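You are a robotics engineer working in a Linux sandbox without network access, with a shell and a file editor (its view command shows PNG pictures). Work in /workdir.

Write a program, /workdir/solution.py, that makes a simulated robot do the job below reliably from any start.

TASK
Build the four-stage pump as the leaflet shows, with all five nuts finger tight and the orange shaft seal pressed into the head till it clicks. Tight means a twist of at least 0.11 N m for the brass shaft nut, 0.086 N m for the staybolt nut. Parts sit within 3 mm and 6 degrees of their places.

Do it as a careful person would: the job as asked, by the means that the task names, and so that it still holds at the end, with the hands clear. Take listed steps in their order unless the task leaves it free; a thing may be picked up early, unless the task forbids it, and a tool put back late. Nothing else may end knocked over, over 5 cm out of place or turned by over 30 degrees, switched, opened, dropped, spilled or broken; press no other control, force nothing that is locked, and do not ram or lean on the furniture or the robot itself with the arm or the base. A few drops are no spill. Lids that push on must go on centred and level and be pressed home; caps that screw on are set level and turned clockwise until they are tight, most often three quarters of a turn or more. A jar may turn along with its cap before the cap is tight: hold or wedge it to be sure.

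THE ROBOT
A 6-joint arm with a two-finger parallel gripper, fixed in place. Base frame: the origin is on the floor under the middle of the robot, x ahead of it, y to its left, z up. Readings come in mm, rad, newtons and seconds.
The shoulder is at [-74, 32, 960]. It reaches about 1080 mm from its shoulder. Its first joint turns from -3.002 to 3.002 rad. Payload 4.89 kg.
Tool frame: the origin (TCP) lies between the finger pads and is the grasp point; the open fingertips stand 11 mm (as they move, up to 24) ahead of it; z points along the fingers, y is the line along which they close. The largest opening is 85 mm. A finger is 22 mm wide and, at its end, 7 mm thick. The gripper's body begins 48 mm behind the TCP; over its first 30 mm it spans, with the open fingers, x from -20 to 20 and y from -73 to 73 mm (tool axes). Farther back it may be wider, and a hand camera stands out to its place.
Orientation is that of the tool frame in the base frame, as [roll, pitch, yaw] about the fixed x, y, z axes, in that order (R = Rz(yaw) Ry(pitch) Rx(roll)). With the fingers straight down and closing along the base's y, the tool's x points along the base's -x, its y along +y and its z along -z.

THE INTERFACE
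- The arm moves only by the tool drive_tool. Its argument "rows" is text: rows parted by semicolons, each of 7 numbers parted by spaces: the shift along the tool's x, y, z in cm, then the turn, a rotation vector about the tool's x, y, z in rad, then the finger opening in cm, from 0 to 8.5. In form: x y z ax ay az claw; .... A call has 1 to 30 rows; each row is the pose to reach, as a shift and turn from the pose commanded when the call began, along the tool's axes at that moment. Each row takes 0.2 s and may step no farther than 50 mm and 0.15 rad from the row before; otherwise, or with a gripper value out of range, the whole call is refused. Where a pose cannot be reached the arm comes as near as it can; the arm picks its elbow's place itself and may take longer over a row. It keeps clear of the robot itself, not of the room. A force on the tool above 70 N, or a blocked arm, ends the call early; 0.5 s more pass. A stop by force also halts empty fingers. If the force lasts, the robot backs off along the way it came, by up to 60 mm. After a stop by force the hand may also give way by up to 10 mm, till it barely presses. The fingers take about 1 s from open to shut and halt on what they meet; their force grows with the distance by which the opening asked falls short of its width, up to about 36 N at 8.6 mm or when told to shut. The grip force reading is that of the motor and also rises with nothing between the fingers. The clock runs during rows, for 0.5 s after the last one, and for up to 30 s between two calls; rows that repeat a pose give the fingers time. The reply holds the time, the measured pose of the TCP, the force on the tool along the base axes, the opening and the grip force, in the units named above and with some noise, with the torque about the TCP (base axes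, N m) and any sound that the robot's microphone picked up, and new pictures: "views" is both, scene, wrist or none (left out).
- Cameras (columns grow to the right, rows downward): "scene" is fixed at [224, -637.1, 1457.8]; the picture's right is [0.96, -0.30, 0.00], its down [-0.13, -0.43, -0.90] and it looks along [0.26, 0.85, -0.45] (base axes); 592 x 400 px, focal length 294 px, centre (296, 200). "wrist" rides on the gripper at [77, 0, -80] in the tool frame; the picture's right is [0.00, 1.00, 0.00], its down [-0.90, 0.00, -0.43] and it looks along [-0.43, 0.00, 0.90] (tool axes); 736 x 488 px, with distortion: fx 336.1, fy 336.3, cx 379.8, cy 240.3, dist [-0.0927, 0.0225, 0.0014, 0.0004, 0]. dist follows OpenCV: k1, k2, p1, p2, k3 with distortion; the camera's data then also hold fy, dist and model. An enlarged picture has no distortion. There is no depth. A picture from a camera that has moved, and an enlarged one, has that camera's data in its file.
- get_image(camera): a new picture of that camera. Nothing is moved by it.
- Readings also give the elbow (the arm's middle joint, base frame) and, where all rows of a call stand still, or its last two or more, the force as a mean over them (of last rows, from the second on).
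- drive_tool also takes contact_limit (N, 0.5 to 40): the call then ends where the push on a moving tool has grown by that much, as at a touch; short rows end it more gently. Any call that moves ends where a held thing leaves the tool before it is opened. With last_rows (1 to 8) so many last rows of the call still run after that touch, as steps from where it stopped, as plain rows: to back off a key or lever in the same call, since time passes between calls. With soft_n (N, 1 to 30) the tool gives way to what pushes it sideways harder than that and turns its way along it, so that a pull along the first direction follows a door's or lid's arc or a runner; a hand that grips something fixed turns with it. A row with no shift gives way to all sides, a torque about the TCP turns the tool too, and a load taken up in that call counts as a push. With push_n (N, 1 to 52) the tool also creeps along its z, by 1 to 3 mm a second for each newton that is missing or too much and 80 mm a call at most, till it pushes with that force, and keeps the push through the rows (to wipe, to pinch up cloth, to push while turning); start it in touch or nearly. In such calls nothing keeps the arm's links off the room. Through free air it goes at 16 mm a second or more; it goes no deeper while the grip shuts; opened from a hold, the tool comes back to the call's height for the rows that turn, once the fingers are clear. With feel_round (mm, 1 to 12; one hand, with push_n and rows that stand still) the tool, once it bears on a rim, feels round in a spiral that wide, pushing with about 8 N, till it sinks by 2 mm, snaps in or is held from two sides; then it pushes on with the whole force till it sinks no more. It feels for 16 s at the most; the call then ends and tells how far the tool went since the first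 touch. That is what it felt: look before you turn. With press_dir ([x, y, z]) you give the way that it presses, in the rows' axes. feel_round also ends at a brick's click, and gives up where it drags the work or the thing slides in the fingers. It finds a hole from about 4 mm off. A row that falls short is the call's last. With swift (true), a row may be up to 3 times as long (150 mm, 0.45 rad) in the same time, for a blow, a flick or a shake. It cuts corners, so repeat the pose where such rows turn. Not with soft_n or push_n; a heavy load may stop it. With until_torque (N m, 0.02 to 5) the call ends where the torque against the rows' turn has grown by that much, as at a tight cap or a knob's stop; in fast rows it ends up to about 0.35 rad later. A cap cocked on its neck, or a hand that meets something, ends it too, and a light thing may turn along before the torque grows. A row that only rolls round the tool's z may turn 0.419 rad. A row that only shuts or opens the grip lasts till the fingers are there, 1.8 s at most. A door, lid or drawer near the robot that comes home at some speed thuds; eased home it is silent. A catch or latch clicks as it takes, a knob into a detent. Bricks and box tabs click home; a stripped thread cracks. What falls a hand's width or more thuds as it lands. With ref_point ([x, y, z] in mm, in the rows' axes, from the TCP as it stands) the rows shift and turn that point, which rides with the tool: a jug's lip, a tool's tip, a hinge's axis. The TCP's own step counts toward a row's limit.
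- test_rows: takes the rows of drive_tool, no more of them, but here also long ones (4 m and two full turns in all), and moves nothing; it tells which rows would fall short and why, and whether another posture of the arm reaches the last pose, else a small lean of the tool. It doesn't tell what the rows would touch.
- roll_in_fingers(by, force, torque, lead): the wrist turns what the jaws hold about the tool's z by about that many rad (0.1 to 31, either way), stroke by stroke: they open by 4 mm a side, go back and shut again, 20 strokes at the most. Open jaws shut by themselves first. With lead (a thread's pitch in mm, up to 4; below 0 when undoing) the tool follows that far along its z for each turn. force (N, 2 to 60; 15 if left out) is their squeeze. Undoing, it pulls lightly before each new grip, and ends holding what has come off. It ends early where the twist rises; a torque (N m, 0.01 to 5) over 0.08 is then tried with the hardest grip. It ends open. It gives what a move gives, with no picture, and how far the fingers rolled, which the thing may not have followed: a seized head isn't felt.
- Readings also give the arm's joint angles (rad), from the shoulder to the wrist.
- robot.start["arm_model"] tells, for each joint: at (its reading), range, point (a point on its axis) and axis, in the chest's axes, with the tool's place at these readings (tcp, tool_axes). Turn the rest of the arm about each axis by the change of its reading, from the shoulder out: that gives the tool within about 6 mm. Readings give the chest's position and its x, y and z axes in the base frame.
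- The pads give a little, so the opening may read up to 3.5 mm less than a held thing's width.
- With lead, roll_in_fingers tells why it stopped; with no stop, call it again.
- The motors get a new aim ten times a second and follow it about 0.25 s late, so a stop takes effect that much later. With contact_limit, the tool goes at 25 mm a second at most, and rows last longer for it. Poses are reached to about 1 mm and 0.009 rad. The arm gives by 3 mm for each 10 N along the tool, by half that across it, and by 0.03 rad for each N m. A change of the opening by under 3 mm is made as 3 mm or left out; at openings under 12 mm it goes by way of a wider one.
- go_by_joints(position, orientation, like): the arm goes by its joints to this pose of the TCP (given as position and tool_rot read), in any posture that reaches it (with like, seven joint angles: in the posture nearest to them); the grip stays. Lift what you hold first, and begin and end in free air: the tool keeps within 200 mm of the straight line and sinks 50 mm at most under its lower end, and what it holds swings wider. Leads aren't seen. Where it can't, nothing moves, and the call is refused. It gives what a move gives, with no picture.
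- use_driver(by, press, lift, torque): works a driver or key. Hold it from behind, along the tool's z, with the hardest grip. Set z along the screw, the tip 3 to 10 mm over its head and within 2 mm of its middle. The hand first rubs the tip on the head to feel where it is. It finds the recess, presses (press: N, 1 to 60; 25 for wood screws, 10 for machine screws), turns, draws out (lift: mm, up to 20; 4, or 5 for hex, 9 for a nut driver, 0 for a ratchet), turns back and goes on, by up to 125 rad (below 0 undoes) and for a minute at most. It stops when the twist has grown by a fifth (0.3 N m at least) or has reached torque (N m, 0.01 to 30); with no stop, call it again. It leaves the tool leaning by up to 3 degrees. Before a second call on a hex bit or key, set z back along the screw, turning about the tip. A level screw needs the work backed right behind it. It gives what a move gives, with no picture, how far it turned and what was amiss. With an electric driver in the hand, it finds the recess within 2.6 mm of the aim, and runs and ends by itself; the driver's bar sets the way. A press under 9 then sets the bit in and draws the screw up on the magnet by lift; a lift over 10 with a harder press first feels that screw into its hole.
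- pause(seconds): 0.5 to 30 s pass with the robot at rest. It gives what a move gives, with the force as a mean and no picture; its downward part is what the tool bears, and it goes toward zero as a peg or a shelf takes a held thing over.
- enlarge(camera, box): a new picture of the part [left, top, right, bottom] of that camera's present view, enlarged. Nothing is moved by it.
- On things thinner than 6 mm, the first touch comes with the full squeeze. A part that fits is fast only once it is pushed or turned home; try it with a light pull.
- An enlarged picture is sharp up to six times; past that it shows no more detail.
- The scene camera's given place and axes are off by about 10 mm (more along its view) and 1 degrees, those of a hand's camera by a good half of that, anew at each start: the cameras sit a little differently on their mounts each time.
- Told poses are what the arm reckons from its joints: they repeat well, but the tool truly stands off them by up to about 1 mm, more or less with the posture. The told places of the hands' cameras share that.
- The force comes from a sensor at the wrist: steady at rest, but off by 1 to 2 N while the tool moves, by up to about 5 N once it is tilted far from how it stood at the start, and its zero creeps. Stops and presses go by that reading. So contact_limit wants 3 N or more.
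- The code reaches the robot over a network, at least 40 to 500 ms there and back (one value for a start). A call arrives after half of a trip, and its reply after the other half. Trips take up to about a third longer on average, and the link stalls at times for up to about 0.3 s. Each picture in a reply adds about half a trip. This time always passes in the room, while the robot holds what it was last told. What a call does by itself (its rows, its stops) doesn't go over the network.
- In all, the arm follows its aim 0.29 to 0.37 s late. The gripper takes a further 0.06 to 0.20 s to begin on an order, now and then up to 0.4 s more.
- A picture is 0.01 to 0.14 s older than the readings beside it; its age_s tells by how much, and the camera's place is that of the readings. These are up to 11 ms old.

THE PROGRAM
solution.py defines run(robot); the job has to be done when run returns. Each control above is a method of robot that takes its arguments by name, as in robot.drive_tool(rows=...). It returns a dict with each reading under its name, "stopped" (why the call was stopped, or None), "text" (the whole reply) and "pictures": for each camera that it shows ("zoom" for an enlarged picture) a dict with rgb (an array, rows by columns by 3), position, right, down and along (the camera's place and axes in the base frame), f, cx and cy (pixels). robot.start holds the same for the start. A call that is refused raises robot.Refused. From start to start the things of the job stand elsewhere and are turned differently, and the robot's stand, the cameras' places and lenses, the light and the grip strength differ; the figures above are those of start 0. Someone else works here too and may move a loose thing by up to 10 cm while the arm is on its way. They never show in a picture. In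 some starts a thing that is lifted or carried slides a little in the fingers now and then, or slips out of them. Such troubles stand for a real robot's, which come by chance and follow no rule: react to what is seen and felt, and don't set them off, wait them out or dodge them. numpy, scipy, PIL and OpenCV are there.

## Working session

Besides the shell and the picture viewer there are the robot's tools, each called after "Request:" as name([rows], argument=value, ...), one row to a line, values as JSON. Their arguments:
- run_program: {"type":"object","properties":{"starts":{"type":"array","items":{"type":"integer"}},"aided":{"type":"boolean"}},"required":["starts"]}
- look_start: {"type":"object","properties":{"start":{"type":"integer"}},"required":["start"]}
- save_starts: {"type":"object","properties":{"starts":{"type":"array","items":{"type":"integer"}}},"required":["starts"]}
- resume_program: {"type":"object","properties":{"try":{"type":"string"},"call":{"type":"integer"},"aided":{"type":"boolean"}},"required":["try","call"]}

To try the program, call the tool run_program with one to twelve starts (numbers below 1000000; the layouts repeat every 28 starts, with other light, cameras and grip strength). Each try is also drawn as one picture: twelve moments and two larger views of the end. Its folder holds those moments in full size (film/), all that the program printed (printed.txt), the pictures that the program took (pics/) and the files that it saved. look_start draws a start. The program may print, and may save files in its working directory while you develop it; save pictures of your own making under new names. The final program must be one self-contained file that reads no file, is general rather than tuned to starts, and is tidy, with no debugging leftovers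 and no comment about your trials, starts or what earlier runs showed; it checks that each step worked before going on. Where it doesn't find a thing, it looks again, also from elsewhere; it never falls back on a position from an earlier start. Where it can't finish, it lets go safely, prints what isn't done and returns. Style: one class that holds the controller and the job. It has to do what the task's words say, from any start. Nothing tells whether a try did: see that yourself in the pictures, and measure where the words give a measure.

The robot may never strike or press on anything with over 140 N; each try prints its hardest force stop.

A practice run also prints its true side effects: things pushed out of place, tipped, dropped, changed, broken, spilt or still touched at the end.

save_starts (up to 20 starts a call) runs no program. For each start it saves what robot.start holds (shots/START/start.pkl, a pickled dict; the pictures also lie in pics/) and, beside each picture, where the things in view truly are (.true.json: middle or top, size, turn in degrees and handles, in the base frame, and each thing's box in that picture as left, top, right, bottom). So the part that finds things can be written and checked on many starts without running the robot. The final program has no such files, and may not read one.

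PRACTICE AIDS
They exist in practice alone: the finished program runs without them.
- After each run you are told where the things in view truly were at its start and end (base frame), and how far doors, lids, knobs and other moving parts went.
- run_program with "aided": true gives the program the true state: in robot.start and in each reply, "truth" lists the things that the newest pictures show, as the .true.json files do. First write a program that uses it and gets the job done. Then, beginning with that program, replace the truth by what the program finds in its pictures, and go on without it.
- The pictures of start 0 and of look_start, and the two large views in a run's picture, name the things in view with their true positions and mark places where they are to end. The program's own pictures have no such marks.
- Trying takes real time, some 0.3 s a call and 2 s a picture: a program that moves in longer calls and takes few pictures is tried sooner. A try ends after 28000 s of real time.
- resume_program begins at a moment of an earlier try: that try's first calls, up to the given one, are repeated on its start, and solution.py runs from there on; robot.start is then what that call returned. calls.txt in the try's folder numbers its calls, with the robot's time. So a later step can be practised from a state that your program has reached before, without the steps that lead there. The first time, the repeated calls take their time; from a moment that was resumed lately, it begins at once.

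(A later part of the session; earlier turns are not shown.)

View /workdir/out/a.jpg

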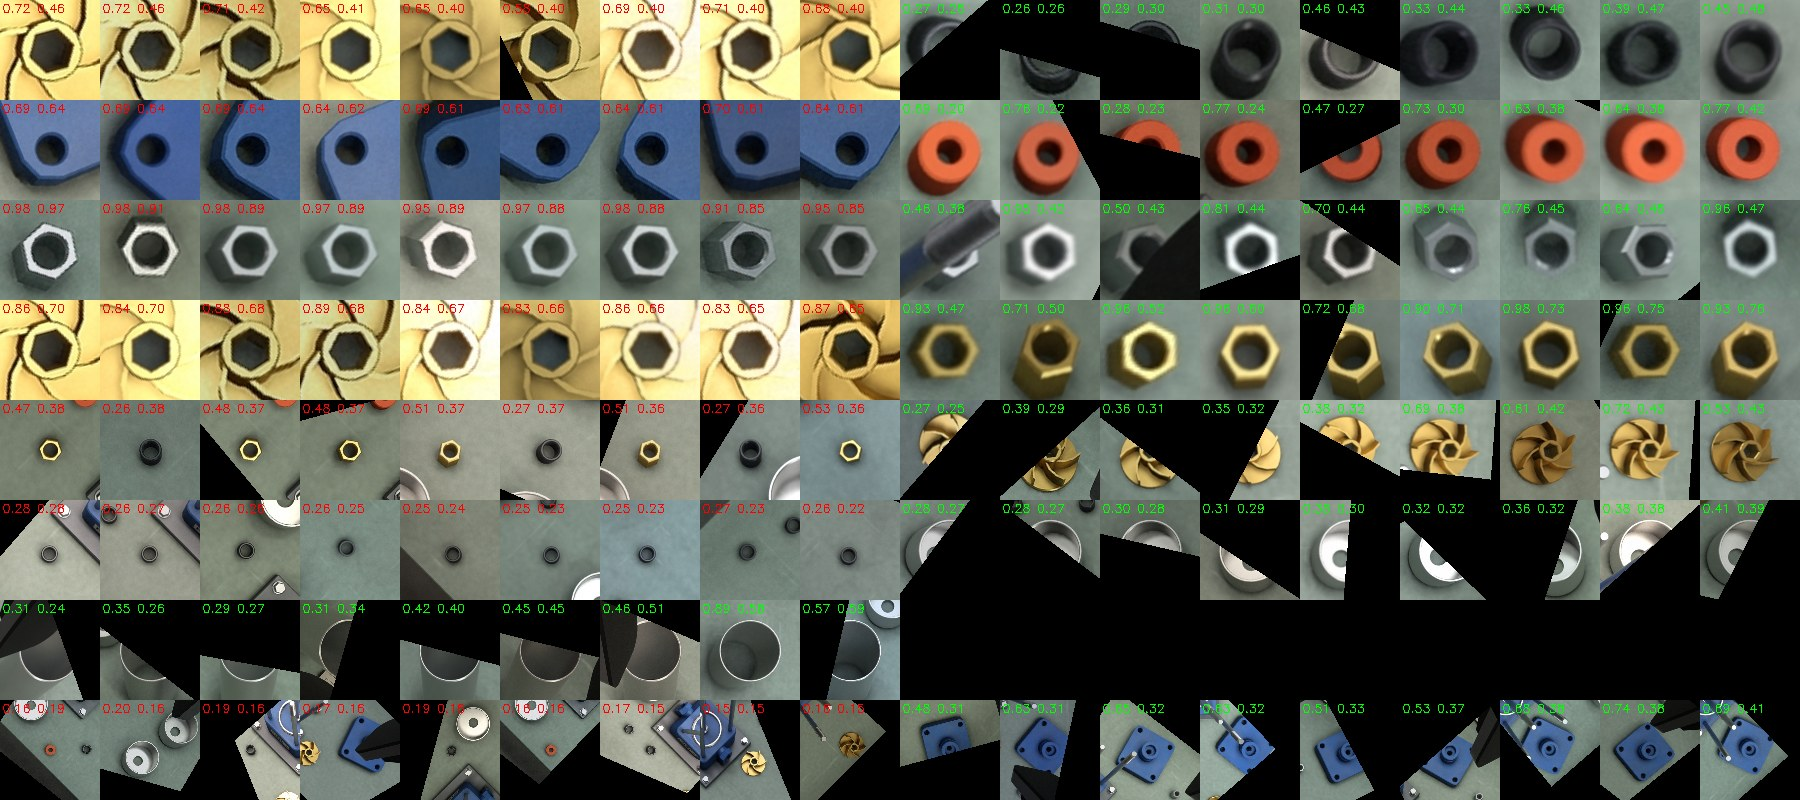

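```bash
cd /workdir; ls; ls dev out runs | head -150; cat dev/vis.py
```

```text
dev
out
pics
runs
shots
solution.py
start0
dev:
ba.py
col1.py
exp_base.py
job0.py
lay.py
meas.py
mod.py
mont.py
off.py
pb.py
sheet.py
t1.py
t2.py
t3.py
t4.py
t5.py
t6.py
t7.py
tr.py
v0.py
vis.py

out:
a.jpg
a.png
b.jpg
det.pkl
he7.pkl
sheet_scene_0.jpg
sheet_wrist_0.jpg

runs:
002_start1
004_start7
005_start7
006_start7
007_start7
008_start7
009_start7
010_start7
011_start7
012_start7
013_start7
014_start7
015_start7
016_start0
016_start8
017_start12
017_start16
017_start19
017_start2
017_start20
017_start21
017_start22
017_start24
017_start4
017_start5
017_start7
017_start9
import cv2
import numpy as np
from scipy.optimize import least_squares
from scipy.spatial.transform import Rotation
from types import SimpleNamespace as Record

EYE = np.eye(3)
UP = EYE[2]


def turn(vector):
    return Rotation.from_rotvec(vector).as_matrix()


def turn_of(matrix):
    return Rotation.from_matrix(matrix).as_rotvec()


def wrap(angle, period=2 * np.pi):
    return (angle + period / 2) % period - period / 2


def circle(radius, height, sign, count=36, at=(0, 0)):
    """Edge samples (point, way to the bright side); sign 1 is bright inside."""
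    a = (np.arange(count) + 0.5) * 2 * np.pi / count
    out = np.stack([np.cos(a), np.sin(a), 0 * a], 1)
    return np.hstack([out * radius + [*at, height], -sign * out])


def flats(apothems, height, sign, length, count):
    """Edge samples on the sides of a polygon; the first side faces +y."""
    rows = []
    for k, apothem in enumerate(apothems):
        rot = turn(UP * 2 * np.pi * k / len(apothems))
        rows += [[*rot @ [x, apothem, height], *-sign * rot[:, 1]] for x in np.linspace(-length / 2, length / 2, count)]
    return np.array(rows)


CORNERS = [(40, 40), (-40, 40), (-40, -40), (40, -40)]
RING = np.vstack([circle(38.35, 46.9, 1, 48), circle(35.5, 46.9, -1, 48)])
TIPS = np.vstack([circle(3.75, 153.5, 1, 16, at) for at in CORNERS] + [circle(3.2, 170.8, 1, 16)])
PLATE = flats([75.1, 80.1] * 2, 8.9, -1, 130, 14)
PUMP = np.vstack([RING, TIPS, PLATE])


def project(view, points):
    q = (points - view.at) @ view.axes
    return q[..., :2] / np.maximum(q[..., 2:], 1) * view.f + view.centre


def sample(image, pixels):
    """Picture values at these pixels, NaN outside."""
    flat = pixels.reshape(-1, 2).astype(np.float32)
    padded = np.resize(flat, (-(-len(flat) // 1024), 1024, 2))
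    values = cv2.remap(image, padded, None, cv2.INTER_LINEAR, borderValue=(np.nan,) * 4)
    return values.reshape(-1, *image.shape[2:])[:len(flat)].reshape(pixels.shape[:-1] + image.shape[2:])


def square(half, step, height=0.0):
    g = np.arange(-round(half / step), round(half / step) + 1) * step
    x, y = np.meshgrid(g, g)
    return np.stack([x, y, np.full(x.shape, height)], -1)


def brightness(view, place, blur):
    """Log brightness, blurred by so many mm at this place."""
    sigma = max(0.6, blur * view.f / max((place - view.at) @ view.axes[:, 2], 50))
    return np.log(cv2.GaussianBlur(view.rgb.mean(-1), (0, 0), sigma) + 12)


def match(view, edges, rot, centre, half, step, yaws=(0,)):
    """How well the edges fit for each shift in the model's plane: scores, places, yaws."""
    image = brightness(view, centre, 0.6 * step)
    n = round(half / step)
    scores = np.zeros((len(yaws), 2 * n + 1, 2 * n + 1), np.float32)
    for height in np.unique(edges[:, 2]):
        level = edges[edges[:, 2] == height]
        m = int(np.hypot(level[:, 0], level[:, 1]).max() / step) + 2
        flat = sample(image, project(view, square((n + m) * step, step, height) @ rot.T + centre))
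        slope = np.dstack(np.gradient(flat)[::-1])
        slope = np.nan_to_num(slope / np.sqrt((slope ** 2).sum(-1, keepdims=True) + 0.05 ** 2))
        for k, yaw in enumerate(yaws):
            spin = turn(UP * yaw)[:2, :2]
            cells = np.rint(level[:, :2] @ spin.T / step).astype(int) + m
            kernel = np.zeros((2 * m + 1, 2 * m + 1, 2), np.float32)
            np.add.at(kernel, (cells[:, 1], cells[:, 0]), level[:, 3:5] @ spin.T)
            scores[k] += cv2.matchTemplate(slope, kernel, cv2.TM_CCORR)
    return scores.max(0) / len(edges), square(n * step, step) @ rot.T + centre, np.asarray(yaws)[scores.argmax(0)]


def best_match(view, edges, starts, half, step, yaws=(0,)):
    """The best of match() over several (rot, centre) starts: score, rot, place."""
    best = (-1, None, None)
    for rot, centre in starts:
        scores, places, angles = match(view, edges, rot, centre, half, step, yaws)
        i = np.unravel_index(scores.argmax(), scores.shape)
        if scores[i] > best[0]:
            best = (scores[i], rot @ turn(UP * angles[i]), places[i])
    return best


def trace(view, edges, rot, place, span):
    """For each edge sample the sight ray (camera axes) of the picture's edge near it, and its weight."""
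    points, normals = edges[:, :3] @ rot.T + place, edges[:, 3:] @ rot.T
    steps = np.linspace(-span, span, 21)
    gap = max(span / 5, 0.8 * np.linalg.norm(place - view.at) / view.f)
    image = brightness(view, place, 0.6 * gap)
    ahead, behind = (sample(image, project(view, points[:, None] + normals[:, None] * (steps + side)[:, None]))
                     for side in (gap, -gap))
    rise = np.nan_to_num(ahead - behind)
    peaks = np.zeros(rise.shape, bool)
    peaks[:, 1:-1] = (rise[:, 1:-1] > rise[:, :-2]) & (rise[:, 1:-1] >= rise[:, 2:]) & (rise[:, 1:-1] > 0)
    merit = peaks * rise / np.hypot(rise, 0.15) * (1 - 0.6 * (steps / span) ** 2)
    rows, k = np.arange(len(edges)), np.clip(merit.argmax(1), 1, 19)
    a, b, c = (rise[rows, k + j] for j in (-1, 0, 1))
    shift = steps[k] + np.clip(0.5 * (c - a) / np.maximum(2 * b - a - c, 1e-6), -1, 1) * span / 10
    rays = (points + normals * shift[:, None] - view.at) @ view.axes
    return rays, np.maximum(merit[rows, k], 0)


def misfit(at, axes, edges, rot, place, rays):
    """Distances (mm) between the model's edges and the sight rays."""
    across = np.cross(np.cross(edges[:, 3:], UP) @ rot.T, rays @ axes.T)
    return ((edges[:, :3] @ rot.T + place - at) * across).sum(1) / np.linalg.norm(across, axis=1)


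def softened(errors, weights, scale):
    return errors / scale / (1 + (errors / scale) ** 2) ** 0.35 * weights


def refine(view, edges, rot, place, leeway, spans=(1.5, 0.8, 0.5)):
    """Fit a pose to the picture; leeway is the expected error of its three shifts and three turns."""
    leeway, x = np.array(leeway, float), np.zeros(6)

    def pose(x):
        return turn(x[3:] * leeway[3:]) @ rot, place + x[:3] * leeway[:3]

    for span in spans:
        rays, weights = trace(view, edges, *pose(x), span)
        weights = weights * np.sqrt(40 / len(edges))
        x = least_squares(lambda x: np.r_[softened(misfit(view.at, view.axes, edges, *pose(x), rays), weights, span / 5), x],
                          x, method="lm", max_nfev=150).x
    rays, weights = trace(view, edges, *pose(x), spans[-1])
    return weights.mean(), *pose(x)
```

```bash
cd /workdir; cat dev/job0.py; cat dev/col1.py; cat dev/mod.py; cat dev/off.py
```

```text
BENCH_GUESS = 740.0
CAMERA_AT = np.array([77.0, 0.0, -80.0])


def upright(yaw, lean=0.0):
    """Tool pointing down, its camera on the side opposite to yaw; lean tips the fingers toward yaw."""
    return turn(UP * yaw) @ np.diag([-1.0, 1.0, -1.0]) @ turn([0, -lean, 0])


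def yaw_of(rot):
    return np.arctan2(-rot[0, 1], rot[1, 1])


def fingertip(opening):
    """How far the fingertips stand ahead of the TCP."""
    return np.sqrt(57.15 ** 2 - (opening / 2 - 5.2) ** 2) - 32.2


def ring_mean(image, inner, outer, step):
    distance = np.linalg.norm(square(outer, step), axis=-1)
    kernel = ((distance >= inner) & (distance <= outer)).astype(np.float32)
    return cv2.filter2D(image, -1, kernel / kernel.sum())


def spot_pump(view, height):
    """The place that looks most like a bright ring on a blue block, and its score."""
    places = square(650, 2) + [*(view.at + 500 * view.axes[:, 2])[:2], height]
    rgb = np.nan_to_num(sample(view.rgb, project(view, places + 46 * UP)))
    blue = np.clip(((rgb[..., 2] - rgb[..., 0]) / (rgb.sum(-1) + 30) - 0.06) / 0.08, 0, 1)
    red = np.log(rgb[..., 0] + 20)
    ridge = np.tanh(np.maximum(cv2.GaussianBlur(red, (0, 0), 0.6) - cv2.medianBlur(red, 5), 0) / 0.15)
    scores = (ring_mean(blue, 14, 31, 2) * ring_mean(blue, 42, 50, 2)
              * (ring_mean(ridge, 35, 38.6, 2) - ring_mean(ridge, 24, 32, 2)))
    i = np.unravel_index(scores.argmax(), scores.shape)
    return scores[i], places[i]


class PumpBuilder:
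    def __init__(self, robot):
        self.robot = robot
        start = robot.start
        self.read(start)
        self.aim = self.position, self.rot
        self.opening = min(start["gripper_width"], 85.0)
        self.shoulder = np.array(start["chest position"]) + start["arm_model"]["point"][0]
        lens = start["pictures"]["wrist"]
        self.lens = Record(f=lens["f"], centre=np.array([lens["cx"], lens["cy"]]), size=lens["rgb"].shape[1::-1],
                           axes=self.rot.T @ np.array([lens["right"], lens["down"], lens["along"]]).T)
        self.mount_error = np.zeros(6)

    def read(self, reply):
        self.reply = reply
        self.position = np.array(reply["position"], float)
        self.rot = Rotation.from_euler("xyz", reply["tool_rot"]).as_matrix()
        return reply

    def polar(self, point):
        x, y = point[:2] - self.shoulder[:2]
        return np.hypot(x, y), np.arctan2(y, x)

    def at_polar(self, radius, azimuth, height):
        return np.array([*self.shoulder[:2] + radius * np.array([np.cos(azimuth), np.sin(azimuth)]), height])

    def rows(self, poses):
        place, rot = self.aim
        return ";".join(" ".join(f"{v:.5f}" for v in [*(p - place) @ rot / 10, *turn_of(rot.T @ r), self.opening / 10])
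                        for p, r in poses)

    def drive(self, waypoints, step=45.0, rest=1, **options):
        """Go through the poses in straight legs; False if the robot stopped on the way."""
        poses, (place, rot) = [], self.aim
        for p, r in waypoints:
            swing = turn_of(rot.T @ r)
            count = int(max(np.linalg.norm(p - place) / step, np.linalg.norm(swing) / 0.135)) + 1
            poses += [(place + (p - place) * k / count, rot @ turn(swing * k / count)) for k in range(1, count + 1)]
            place, rot = p, r
        for first in range(0, len(poses), 20):
            batch = poses[first:first + 20]
            place, rot = batch[-1]
            reply = self.read(self.robot.drive_tool(rows=self.rows(batch + batch[-1:] * rest), **options))
            if reply["stopped"] or np.linalg.norm(place - self.position) > 8:
                self.aim = self.position, self.rot
                return False
            self.aim = (place + self.position) / 2, turn(0.3 * turn_of(self.rot @ rot.T)) @ rot
        return True

    def arc(self, goal, rot):
        """Poses from here to the goal, swung round the robot's column with the wrist kept unwound."""
        (radius, azimuth), (new_radius, new_azimuth) = self.polar(self.position), self.polar(goal)
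        joints = self.reply["joint angles"]
        wound = joints[0] - joints[-1]
        yaw, new_yaw = wound + wrap(yaw_of(self.rot) - wound), new_azimuth + wrap(yaw_of(rot) - new_azimuth)
        tilt, new_tilt = turn_of(upright(yaw).T @ self.rot), turn_of(upright(new_yaw).T @ rot)
        count = int(max(np.linalg.norm(goal - self.position) / 36, abs(new_yaw - yaw) / 0.12)) + 1
        mixed = np.linspace([radius, azimuth, self.position[2], yaw, *tilt],
                            [new_radius, new_azimuth, goal[2], new_yaw, *new_tilt], count + 1)
        return [(self.at_polar(*m[:3]), upright(m[3]) @ turn(m[4:])) for m in mixed]

    def camera(self, at, axes):
        return at + axes @ self.mount_error[:3], axes @ turn(self.mount_error[3:])

    def look(self, points=None):
        """A picture of the hand camera, enlarged to hold these points."""
        size = np.array(self.lens.size)
        low, high = np.zeros(2), size
        if points is not None:
            at, axes = self.camera(self.position + self.rot @ CAMERA_AT, self.rot @ self.lens.axes)
            pixels = project(Record(at=at, axes=axes, f=self.lens.f, centre=self.lens.centre), points)
            extent = size * np.clip((np.ptp(pixels, axis=0) / size).max(), 1 / 6, 1)
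            low = np.clip((pixels.min(0) + pixels.max(0) - extent) / 2, 0, size - extent)
            high = low + extent
        picture = self.robot.enlarge(camera="wrist", box=[int(v) for v in (*low, *high)])["pictures"]["zoom"]
        told = np.array(picture["position"], float), np.array([picture[k] for k in ("right", "down", "along")]).T
        at, axes = self.camera(*told)
        return Record(rgb=picture["rgb"].astype(np.float32), told=told, at=at, axes=axes, f=picture["f"],
                      centre=np.array([picture["cx"], picture["cy"]]))

    def find_pump(self):
        radius, azimuth = self.polar(self.position)
        for swing in (0, 0.6, -0.6, 1.2, -1.2):
            self.drive(self.arc(self.at_polar(radius, azimuth + swing, BENCH_GUESS + 400), upright(azimuth + swing))[1:])
            view = self.look()
            score, place = max((spot_pump(view, BENCH_GUESS + rise) for rise in (-40, -20, 0, 20, 40)), key=lambda s: s[0])
            print('spot', swing, score, place)
            if score > 0.12 and self.measure_pump(place):
                return
        raise RuntimeError("the pump base was not found")

    def look_at_pump(self, place, margin):
        return self.look(np.vstack([circle(85 + margin, 8, 1), circle(62 + margin, 153, 1)])[:, :3] + place)

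    def measure_pump(self, place):
        azimuth = self.polar(place)[1]
        self.drive(self.arc(place + 330 * UP, upright(azimuth))[1:])
        view = self.look_at_pump(place, 45)
        _, _, place = best_match(view, RING, [(EYE, place + rise * UP) for rise in range(-48, 49, 8)], 60, 1.2)
        sight = place + 46 * UP - view.at
        starts = [(EYE, place + sight / sight[2] * rise) for rise in (-8, -4, 0, 4, 8)]
        _, rot, place = best_match(view, PUMP, starts, 3, 1.2, np.arange(0, np.pi / 2, 0.03))
        score, rot, place = max((refine(view, PUMP, rot @ turn(UP * quarter), place, [5, 5, 5, .01, .01, .05], (3, 1.5, 0.8))
                                 for quarter in (0, np.pi / 2)), key=lambda fit: fit[0])
        self.pump = place
        self.yaw = azimuth + wrap(yaw_of(rot) + np.pi / 2 - azimuth, np.pi)
        print('measure', score, place, self.yaw - azimuth)
        return score > 0.5

    def pump_rot(self):
        return turn(UP * (self.yaw - np.pi / 2))

    def calibrate(self):
        """Fit the camera's true place on the hand and the pump's pose to pictures from several sides."""
        azimuth = self.polar(self.pump)[1]
        views = []
        for yaw, lean in [(azimuth + 1.0, 0), (azimuth + 2.0, 0), (azimuth + 1.2, 0.3), (azimuth, -0.45),
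                          (azimuth - 1.2, 0.3), (azimuth - 2.2, 0), (azimuth - 1.1, 0), (self.yaw, 0)]:
            rot = upright(yaw, lean)
            self.drive(self.arc(self.pump + 150 * UP - 95 * rot[:, 2], rot)[1:], rest=2)
            view = self.look_at_pump(self.pump, 10)
            _, rot, place = best_match(view, PUMP, [(self.pump_rot(), self.pump + rise * UP) for rise in (-3, 0, 3)], 16, 1.0)
            score, rot, place = refine(view, PUMP, rot, place, [3, 3, 3, .01, .01, .01], (3, 1.5, 0.8))
            if score > 0.4:
                views.append((view.told, *trace(view, PUMP, rot, place, 0.8)))
                self.adjust(views)
            print('cal', round(score, 2), place.round(1), self.pump.round(2), round(self.yaw, 4), (self.mount_error * [1, 1, 1, 1e3, 1e3, 1e3]).round(2))
        if len(views) < 5:
            raise RuntimeError("the camera could not be calibrated")

    def adjust(self, views):
        def errors(x):
            self.mount_error, self.pump, self.yaw = x[:6], x[6:9], x[9]
            return np.concatenate([softened(misfit(*self.camera(*told), PUMP, self.pump_rot(), self.pump, rays), weights, 0.5) * 0.3
                                   for told, rays, weights in views] + [x[:3] / 5, x[3:6] / 0.01])

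        errors(least_squares(errors, np.r_[self.mount_error, self.pump, self.yaw], x_scale="jac").x)

import pickle
class Dev(PumpBuilder):
    log=None
    def look(self, points=None, tag=''):
        v=super().look(points)
        if self.log is None: self.log=[]; self.things={}
        self.log.append(dict(tag=tag or self.tag,told=v.told,f=v.f,centre=v.centre,png=cv2.imencode('.png',v.rgb.astype(np.uint8))[1],he=self.mount_error.copy(),p=self.position,R=self.rot,w=self.reply['gripper_width'],truth=self.reply.get('truth')))
        return v
    def note(self,d):
        t=d.get('truth') or []
        if isinstance(t,dict): t=t.get('things',[])
        for x in t: self.things[(x['name'],tuple(x['centre']))]=x
def run(robot):
    j=Dev(robot); j.tag='find'
    try:
        j.find_pump(); j.note(robot.start); j.tag='cal'; j.calibrate()
        r,az=j.polar(j.pump)
        j.look(circle(18,110,1)[:,:3]+j.pump,'hex')
        robot.enlarge(camera='scene',box=[0,0,592,400])
        for s in (0,-1,1):
            u=j.pump_rot()[:,0]; t=j.pump+u*s*300
            r,a=j.polar(t); 
            j.drive(j.arc(j.at_polar(np.clip(r-120,380,780),a,1100),upright(a))[1:],rest=2)
            j.look(None,'wide'); j.note(robot.get_image(camera='wrist'))
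            for dr in (-110,110):
                for ds in (-110,110):
                    c=t+turn(UP*a)@[dr,ds,0]
                    j.look(np.array([[x,y,0] for x in (-135,135) for y in (-135,135)])@turn(UP*a).T+c,'tile')
        print(len(j.things), str(robot.start.get('truth'))[:200])
        done={}
        for (name,c),x in j.things.items():
            c=np.array(c); r,a=j.polar(c)
            if not 380<r<870 or done.get(name,0)>=(3 if 'staybolt' in name else 2 if 'sleeve' in name else 1): continue
            others=[np.linalg.norm(c[:2]-np.array(k[1])[:2]) for k in j.things if 'jacket' in k[0] and k[0]!=name]
            low=np.linalg.norm(c[:2]-j.pump[:2])>200 and min(others+[999])>170
            done[name]=done.get(name,0)+1
            top=x['foot_top_z'][1]
            j.drive([(np.r_[j.position[:2],960],j.rot)]); j.drive(j.arc(np.r_[c[:2],960],upright(a))[1:])
            j.drive([(np.r_[c[:2],top+50 if low else 925],upright(a))],rest=2)
            h=max(x['size'][:2])*0.5*(1.3 if 'head' in name else 1)+20
            j.look(circle(h,0,1)[:,:3]+[c[0],c[1],top],'close:'+name); j.log[-1]['thing']=x
    finally:
        pickle.dump(dict(log=j.log,things=j.things,he=j.mount_error,pump=j.pump,yaw=j.yaw),open('log.pkl','wb'))
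from off import *
KINDS={
 'sleeve':Record(edges=np.vstack([circle(9.5,10,1),circle(8.15,10,-1)]),radius=10.5,height=10,period=0,step=0.45,truth='spacer sleeve'),
 'seal':Record(edges=np.vstack([circle(11.2,10,1),circle(5.7,10,-1)]),radius=12,height=10,period=0,step=0.5,truth='orange shaft seal'),
 'nut':Record(edges=np.vstack([flats([7.85]*6,9.6,1,7,6),circle(6.05,9.6,-1)]),radius=10,height=10,period=np.pi/3,step=0.5,truth='staybolt nut'),
 'brass':Record(edges=np.vstack([flats([8.85]*6,11,1,8,6),circle(7.0,11,-1)]),radius=11,height=11,period=np.pi/3,step=0.5,truth='brass shaft nut'),
 'impeller':Record(edges=np.vstack([flats([6.75]*6,11.7,-1,6,6),circle(9.85,11.7,1),circle(28.25,2.2,1,48)]),radius=29,height=12,period=np.pi/3,step=0.6,truth='stage impeller'),
 'chamber':Record(edges=np.vstack([circle(37.65,24.4,1,48),circle(35.85,24.4,-1,48),circle(11.25,3,-1)]),radius=38,height=25,period=0,step=0.7,truth='stage chamber'),
 'jacket':Record(edges=np.vstack([circle(41.9,91.1,1,48),circle(40.8,91.1,-1,48)]),radius=43,height=91,period=0,step=0.6,truth='outer jacket'),
 'head':Record(edges=np.vstack([circle(6.25,10.8,-1,12,a) for a in CORNERS]+[flats([51.25]*4,10.8,1,80,10),circle(19.1,24.5,1),circle(13.15,24.5,-1)]),radius=70,height=25,period=np.pi/2,step=0.7,truth='pump head'),
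}
import json, pickle, sys, time, glob
sys.path.insert(0,'/workdir/dev')
from vis import *
def mkview(p,he=np.zeros(6)):
    rgb=p['rgb']
    if 'dist' in p:
        K=np.array([[p['f'],0,p['cx']],[0,p['fy'],p['cy']],[0,0,1]]); K2=K.copy(); K2[1,1]=p['f']
        rgb=cv2.undistort(rgb,K,np.array(p['dist']),None,K2)
    A=np.array([p['right'],p['down'],p['along']]).T; at=np.array(p['position'],float)
    return Record(rgb=rgb.astype(np.float32),told=(at,A),at=at+A@he[:3],axes=A@turn(he[3:6]),f=p['f'],centre=np.array([p['cx'],p['cy']]))
def load(path,he=np.zeros(6)):
    p=json.load(open(path+'.json')); p['rgb']=cv2.imread(path+'.png')[...,::-1]; return mkview(p,he)
def draw(v,edges,rot,place,img=None,col=(0,0,255)):
    img=np.ascontiguousarray(v.rgb[...,::-1]).astype(np.uint8) if img is None else img
    for u in project(v,edges[:,:3]@rot.T+place):
        if np.abs(u).max()<5000: cv2.circle(img,(int(u[0]*16),int(u[1]*16)),18,col,-1,cv2.LINE_AA,4)
    return img
def sheet(ims,cols,path='out/a.jpg',w=None):
    if w: ims=[cv2.resize(i,(w,int(w*i.shape[0]/i.shape[1])),interpolation=cv2.INTER_AREA) for i in ims]
    ims=list(ims)
    while len(ims)%cols: ims.append(ims[0]*0)
    cv2.imwrite(path,np.vstack([np.hstack(ims[i:i+cols]) for i in range(0,len(ims),cols)]),[cv2.IMWRITE_JPEG_QUALITY,88])
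def getview(e,he):
    at,A=e['told']; rgb=cv2.imdecode(e['png'],1).astype(np.float32)
    return Record(rgb=rgb,told=e['told'],at=at+A@he[:3],axes=A@turn(he[3:6]),f=e['f'],centre=e['centre'])
def logs(pat='runs/01[67]_*'):
    for d in sorted(glob.glob(pat)):
        try: L=pickle.load(open(d+'/log.pkl','rb'))
        except FileNotFoundError: continue
        L['name']=d.split('/')[-1]; yield L
def rect(v,c,half,n=200,rot=EYE):
    g=square(half,2*half/n)[::-1]@rot.T+c
    return np.nan_to_num(sample(v.rgb,project(v,g)))[...,::-1].astype(np.uint8).copy()
```

```bash
cd /workdir; cat dev/exp_base.py; echo ------; cat dev/t6.py; echo -----; cat dev/t7.py; echo ----; cat dev/lay.py; cat dev/tr.py; ls runs/015_start7 runs/015_start7/pics | head -60
```

```text
import numpy as np, cv2, pickle, time
from scipy.spatial.transform import Rotation as Rot

def down(yaw):
    return Rot.from_euler('xyz',[np.pi,0,np.pi+yaw]).as_matrix()
def tip(w): return 11.2+np.sqrt(57.15**2-(w/2-5.2)**2)-43.4

class Job:
    def __init__(s, robot):
        s.r=robot; s.take(robot.start); s.claw=robot.start['gripper_width']/10; s.claw=min(s.claw,8.5); s.cp=s.p.copy(); s.cR=s.R.copy(); s.log=[]; s.n=0; s.wR=s.R; s.want=s.p
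    def take(s,d):
        s.d=d; s.p=np.array(d['position'],float); s.R=Rot.from_euler('xyz',d['tool_rot']).as_matrix(); return d
    def say(s,d,tag=''):
        extra=[l for l in d['text'].split('\n') if not l.startswith(('time','position','tool_rot','wrist_force','torque','gripper_','joint','elbow','chest','mean force'))]
        print(s.n,tag,d['time'],s.p.round(1),'err',(s.p-s.want).round(1),'F',d.get('mean force',d['wrist_force']),'T',d['torque'],'w',d['gripper_width'],d['gripper_force'],' | '.join(extra)[:260])
    def go(s,p,R=None,hold=1,step=45,tag='',**kw):
        R=s.wR if R is None else R
        dp=s.cR.T@(np.array(p,float)-s.cp); rv=Rot.from_matrix(s.cR.T@R).as_rotvec()
        n=int(max(1,np.ceil(np.linalg.norm(dp)/step),np.ceil(np.linalg.norm(rv)/0.14)))
        rows=['%.3f %.3f %.3f %.5f %.5f %.5f %.2f'%(*(dp*(i+1)/n/10),*(rv*(i+1)/n),s.claw) for i in range(n)]
        rows+=[rows[-1]]*hold
        d=s.take(s.r.drive_tool(rows=';'.join(rows[:30]),**kw)); s.n+=1
        p=np.array(p,float); s.want=p
        if d['stopped'] or 'push_n' in kw or np.linalg.norm(p-s.p)>5:
            s.cp=s.p.copy(); s.cR=s.R.copy() if 'measured' in d['text'] else R
        else:
            s.cp=p+0.5*(s.p-p); s.cR=Rot.from_rotvec(0.3*Rot.from_matrix(s.R@R.T).as_rotvec()).as_matrix()@R
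        s.wR=R
        s.say(d,tag); return d
    def z(s,z,**kw): return s.go([s.want[0],s.want[1],z],**kw)
    def grip(s,w,**kw):
        s.claw=w/10; return s.go([*s.want[:2],s.cp[2]],hold=2,tag='grip',**kw)
    def zoom(j,P,half):
        R=j.R; pos=j.p+R@[77,0,-80]; A=R@np.array([[0,1,0],[-0.9024,0,-0.431],[-0.431,0,0.9024]]).T
        q=(np.array(P,float)-pos)@A; x=q[0]/q[2]; y=q[1]/q[2]
        u=379.8+336.1*x; v=240.3+336.1*y; h=half*336/q[2]
        d=j.r.enlarge(camera='wrist',box=[max(0,int(u-1.5*h)),max(0,int(v-h)),min(736,int(u+1.5*h)),min(488,int(v+h))]); j.n+=1
    def pick(s,xy,yaw,w,ztip,wopen,wclose=0):
        s.z(max(s.cp[2],980)); s.claw=wopen/10
        s.go([*xy,980],down(yaw)); s.z(ztip+tip(w)+30); s.z(ztip+tip(w),contact_limit=6,tag='pick')
        s.grip(wclose); s.z(s.cp[2]+20,step=10); s.z(980); assert s.d['gripper_width']>w-4 and s.d['gripper_force']>10
B=np.array([415.6,-400.6]); BY=0.003
------
from mod import *
from multiprocessing import Pool
cv2.setNumThreads(1)
def job(d):
    L=pickle.load(open(d+'/log.pkl','rb')); out=[]; z=L['pump'][2]-0.9
    for n,e in enumerate(L['log']):
        if e['tag']!='tile': continue
        v=getview(e,L['he']); ray=v.axes@np.r_[(np.array([368,244])-v.centre)/v.f,1]; c=v.at+ray*(z-v.at[2])/ray[2]
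        for k,K in KINDS.items():
            yaws=np.arange(0,K.period,{'head':0.03}.get(k,0.175)) if K.period else (0,)
            if k=='head':
                sc,pl,an=match(v,K.edges[-72:],EYE,c,170,K.step)
            elif k=='impeller': sc,pl,an=match(v,np.vstack([circle(7.1,11.7,-1),K.edges[36:]]),EYE,c,170,K.step)
            else: sc,pl,an=match(v,K.edges,EYE,c,170,K.step,yaws)
            for _ in range(4):
                i=np.unravel_index(sc.argmax(),sc.shape); s0=sc[i]
                if s0<0.25: break
                p=pl[i]; w=int(K.radius/K.step); sc[max(0,i[0]-w):i[0]+w,max(0,i[1]-w):i[1]+w]=0
                s1,r,p=best_match(v,K.edges,[(EYE,p)],2,K.step,yaws)
                s2,r,p=refine(v,K.edges,r,p,[1,1,1,0,0,.05*bool(K.period)],(1,0.7))
                near=min(L['things'].values(),key=lambda t:np.linalg.norm(np.array(t['centre'][:2])-p[:2])); dd=np.linalg.norm(np.array(near['centre'][:2])-p[:2])
                top=np.nanmedian(sample(v.rgb,project(v,(K.edges[:,:3]+0.6*K.edges[:,3:])@r.T+p)),0)
                sur=np.nanmedian(sample(v.rgb,project(v,circle(K.radius+14,0,1)[:,:3]+p)),0)
                out.append(dict(run=d,n=n,k=k,s0=s0,s1=s1,s2=s2,p=p,true=dd<4 and near['name']==K.truth,near=near['name'],dd=dd,top=top,sur=sur,key=(near['name'],tuple(near['centre'])),dp=np.linalg.norm(p[:2]-L['pump'][:2]),im=rect(v,p+K.height*UP,K.radius*1.6,100)))
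    return out
if __name__=='__main__':
    with Pool(2) as P: R=sum(P.map(job,sorted(glob.glob('runs/01[67]_*'))),[])
    pickle.dump(R,open('out/det.pkl','wb'))
-----
from mod import *
R=pickle.load(open('out/det.pkl','rb')); ims=[]
LL={('runs/'+L['name']):L['things'] for L in logs()}
for k,K in KINDS.items():
    best={}
    for r in R:
        if r['k']==k and r['true']: 
            q=(r['run'],r['key']); best[q]=max(best.get(q,(0,0)),(r['s2'],r['s1']))
    al=[(d,t) for d,T in LL.items() for t in T if t[0]==K.truth]
    b=np.array([best.get(q,(0,0)) for q in al])
    F=sorted([r for r in R if r['k']==k and not r['true'] and r['dp']>100],key=lambda r:-r['s2'])
    T=[r for r in R if r['k']==k and r['true']]
    f=np.array([np.log(r['top']+8)-np.log(r['sur']+8) for r in T]); ft=np.stack([f.mean(1),f[:,0]-f[:,2],f[:,0]-f[:,1]],1)
    print(k,len(al),'best s2',np.sort(b[:,0])[:8].round(2),'s1',np.sort(b[:,1])[:8].round(2),'\n   false',[round(float(r['s2']),2) for r in F[:12]],'\n   lum,r-b,r-g',np.nanmin(ft,0).round(2),np.nanmax(ft,0).round(2))
    row=F[:9]+sorted(T,key=lambda r:r['s2'])[:9]
    for r in row:
        i=r['im'][:100,:100].copy(); cv2.putText(i,'%.2f %.2f'%(r['s1'],r['s2']),(2,12),0,0.4,(0,255,0) if r['true'] else (0,0,255),1); ims.append(i)
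    ims+=[np.zeros((100,100,3),np.uint8)]*(18-len(row))
sheet(ims,18)
----
import json,sys,numpy as np,pickle
for s in range(28):
    seen={}
    for cam in ['scene','wrist']:
        for t in json.load(open(f'shots/{s}/pics/000_{cam}.true.json'))['things']:
            seen[(t['name'],tuple(t['centre']))]=t
    d=pickle.load(open(f'shots/{s}/start.pkl','rb'))
    P=np.array([k[1] for k in seen]); r=np.hypot(P[:,0]-60,P[:,1])
    names=[k[0] for k in seen]
    D=np.linalg.norm(P[:,None,:2]-P[None,:,:2],axis=2); R=np.array([max(t['size'][:2])/2*(1.3 if 'head' in t['name'] else 1) for t in seen.values()])
    G=D-R[:,None]-R[None]+np.eye(len(P))*999
    print(s,len(seen),'mean',P[:,:2].mean(0).round(),'r %.0f..%.0f'%(r.min(),r.max()),'gap %.0f'%G.min(),set(t['foot_top_z'][0] for t in seen.values()),set(t['tilt'] for t in seen.values()),'far:',[(names[i].split()[-1],int(r[i])) for i in np.argsort(-r) if r[i]>900],d['arm_model']['point'][0], d['position'])
import json,sys
for s in map(int,sys.argv[1:]):
    seen={}
    for cam in ['scene','wrist']:
        for t in json.load(open(f'shots/{s}/pics/000_{cam}.true.json'))['things']:
            seen[(t['name'],tuple(t['centre']))]=t
    print('start',s)
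    for k in sorted(seen): print('  ',k,seen[k]['yaw'],seen[k]['size'],seen[k]['tilt'],{a:b for a,b in seen[k].items() if a not in('name','centre','yaw','size','tilt','box')})
runs/015_start7:
calls.txt
film
film.png
pics
printed.txt
solution.py

runs/015_start7/pics:
243_zoom.json
243_zoom.png
248_wrist.json
248_wrist.png
250_wrist.json
250_wrist.png
251_wrist.json
251_wrist.png
253_wrist.json
253_wrist.png
258_zoom.json
258_zoom.png
266_wrist.json
266_wrist.png
267_zoom.json
267_zoom.png
269_wrist.json
269_wrist.png
273_zoom.json
273_zoom.png
282_zoom.json
282_zoom.png
284_wrist.json
284_wrist.png
292_zoom.json
292_zoom.png
302_zoom.json
302_zoom.png
304_wrist.json
304_wrist.png
306_zoom.json
306_zoom.png
309_zoom.json
309_zoom.png
```

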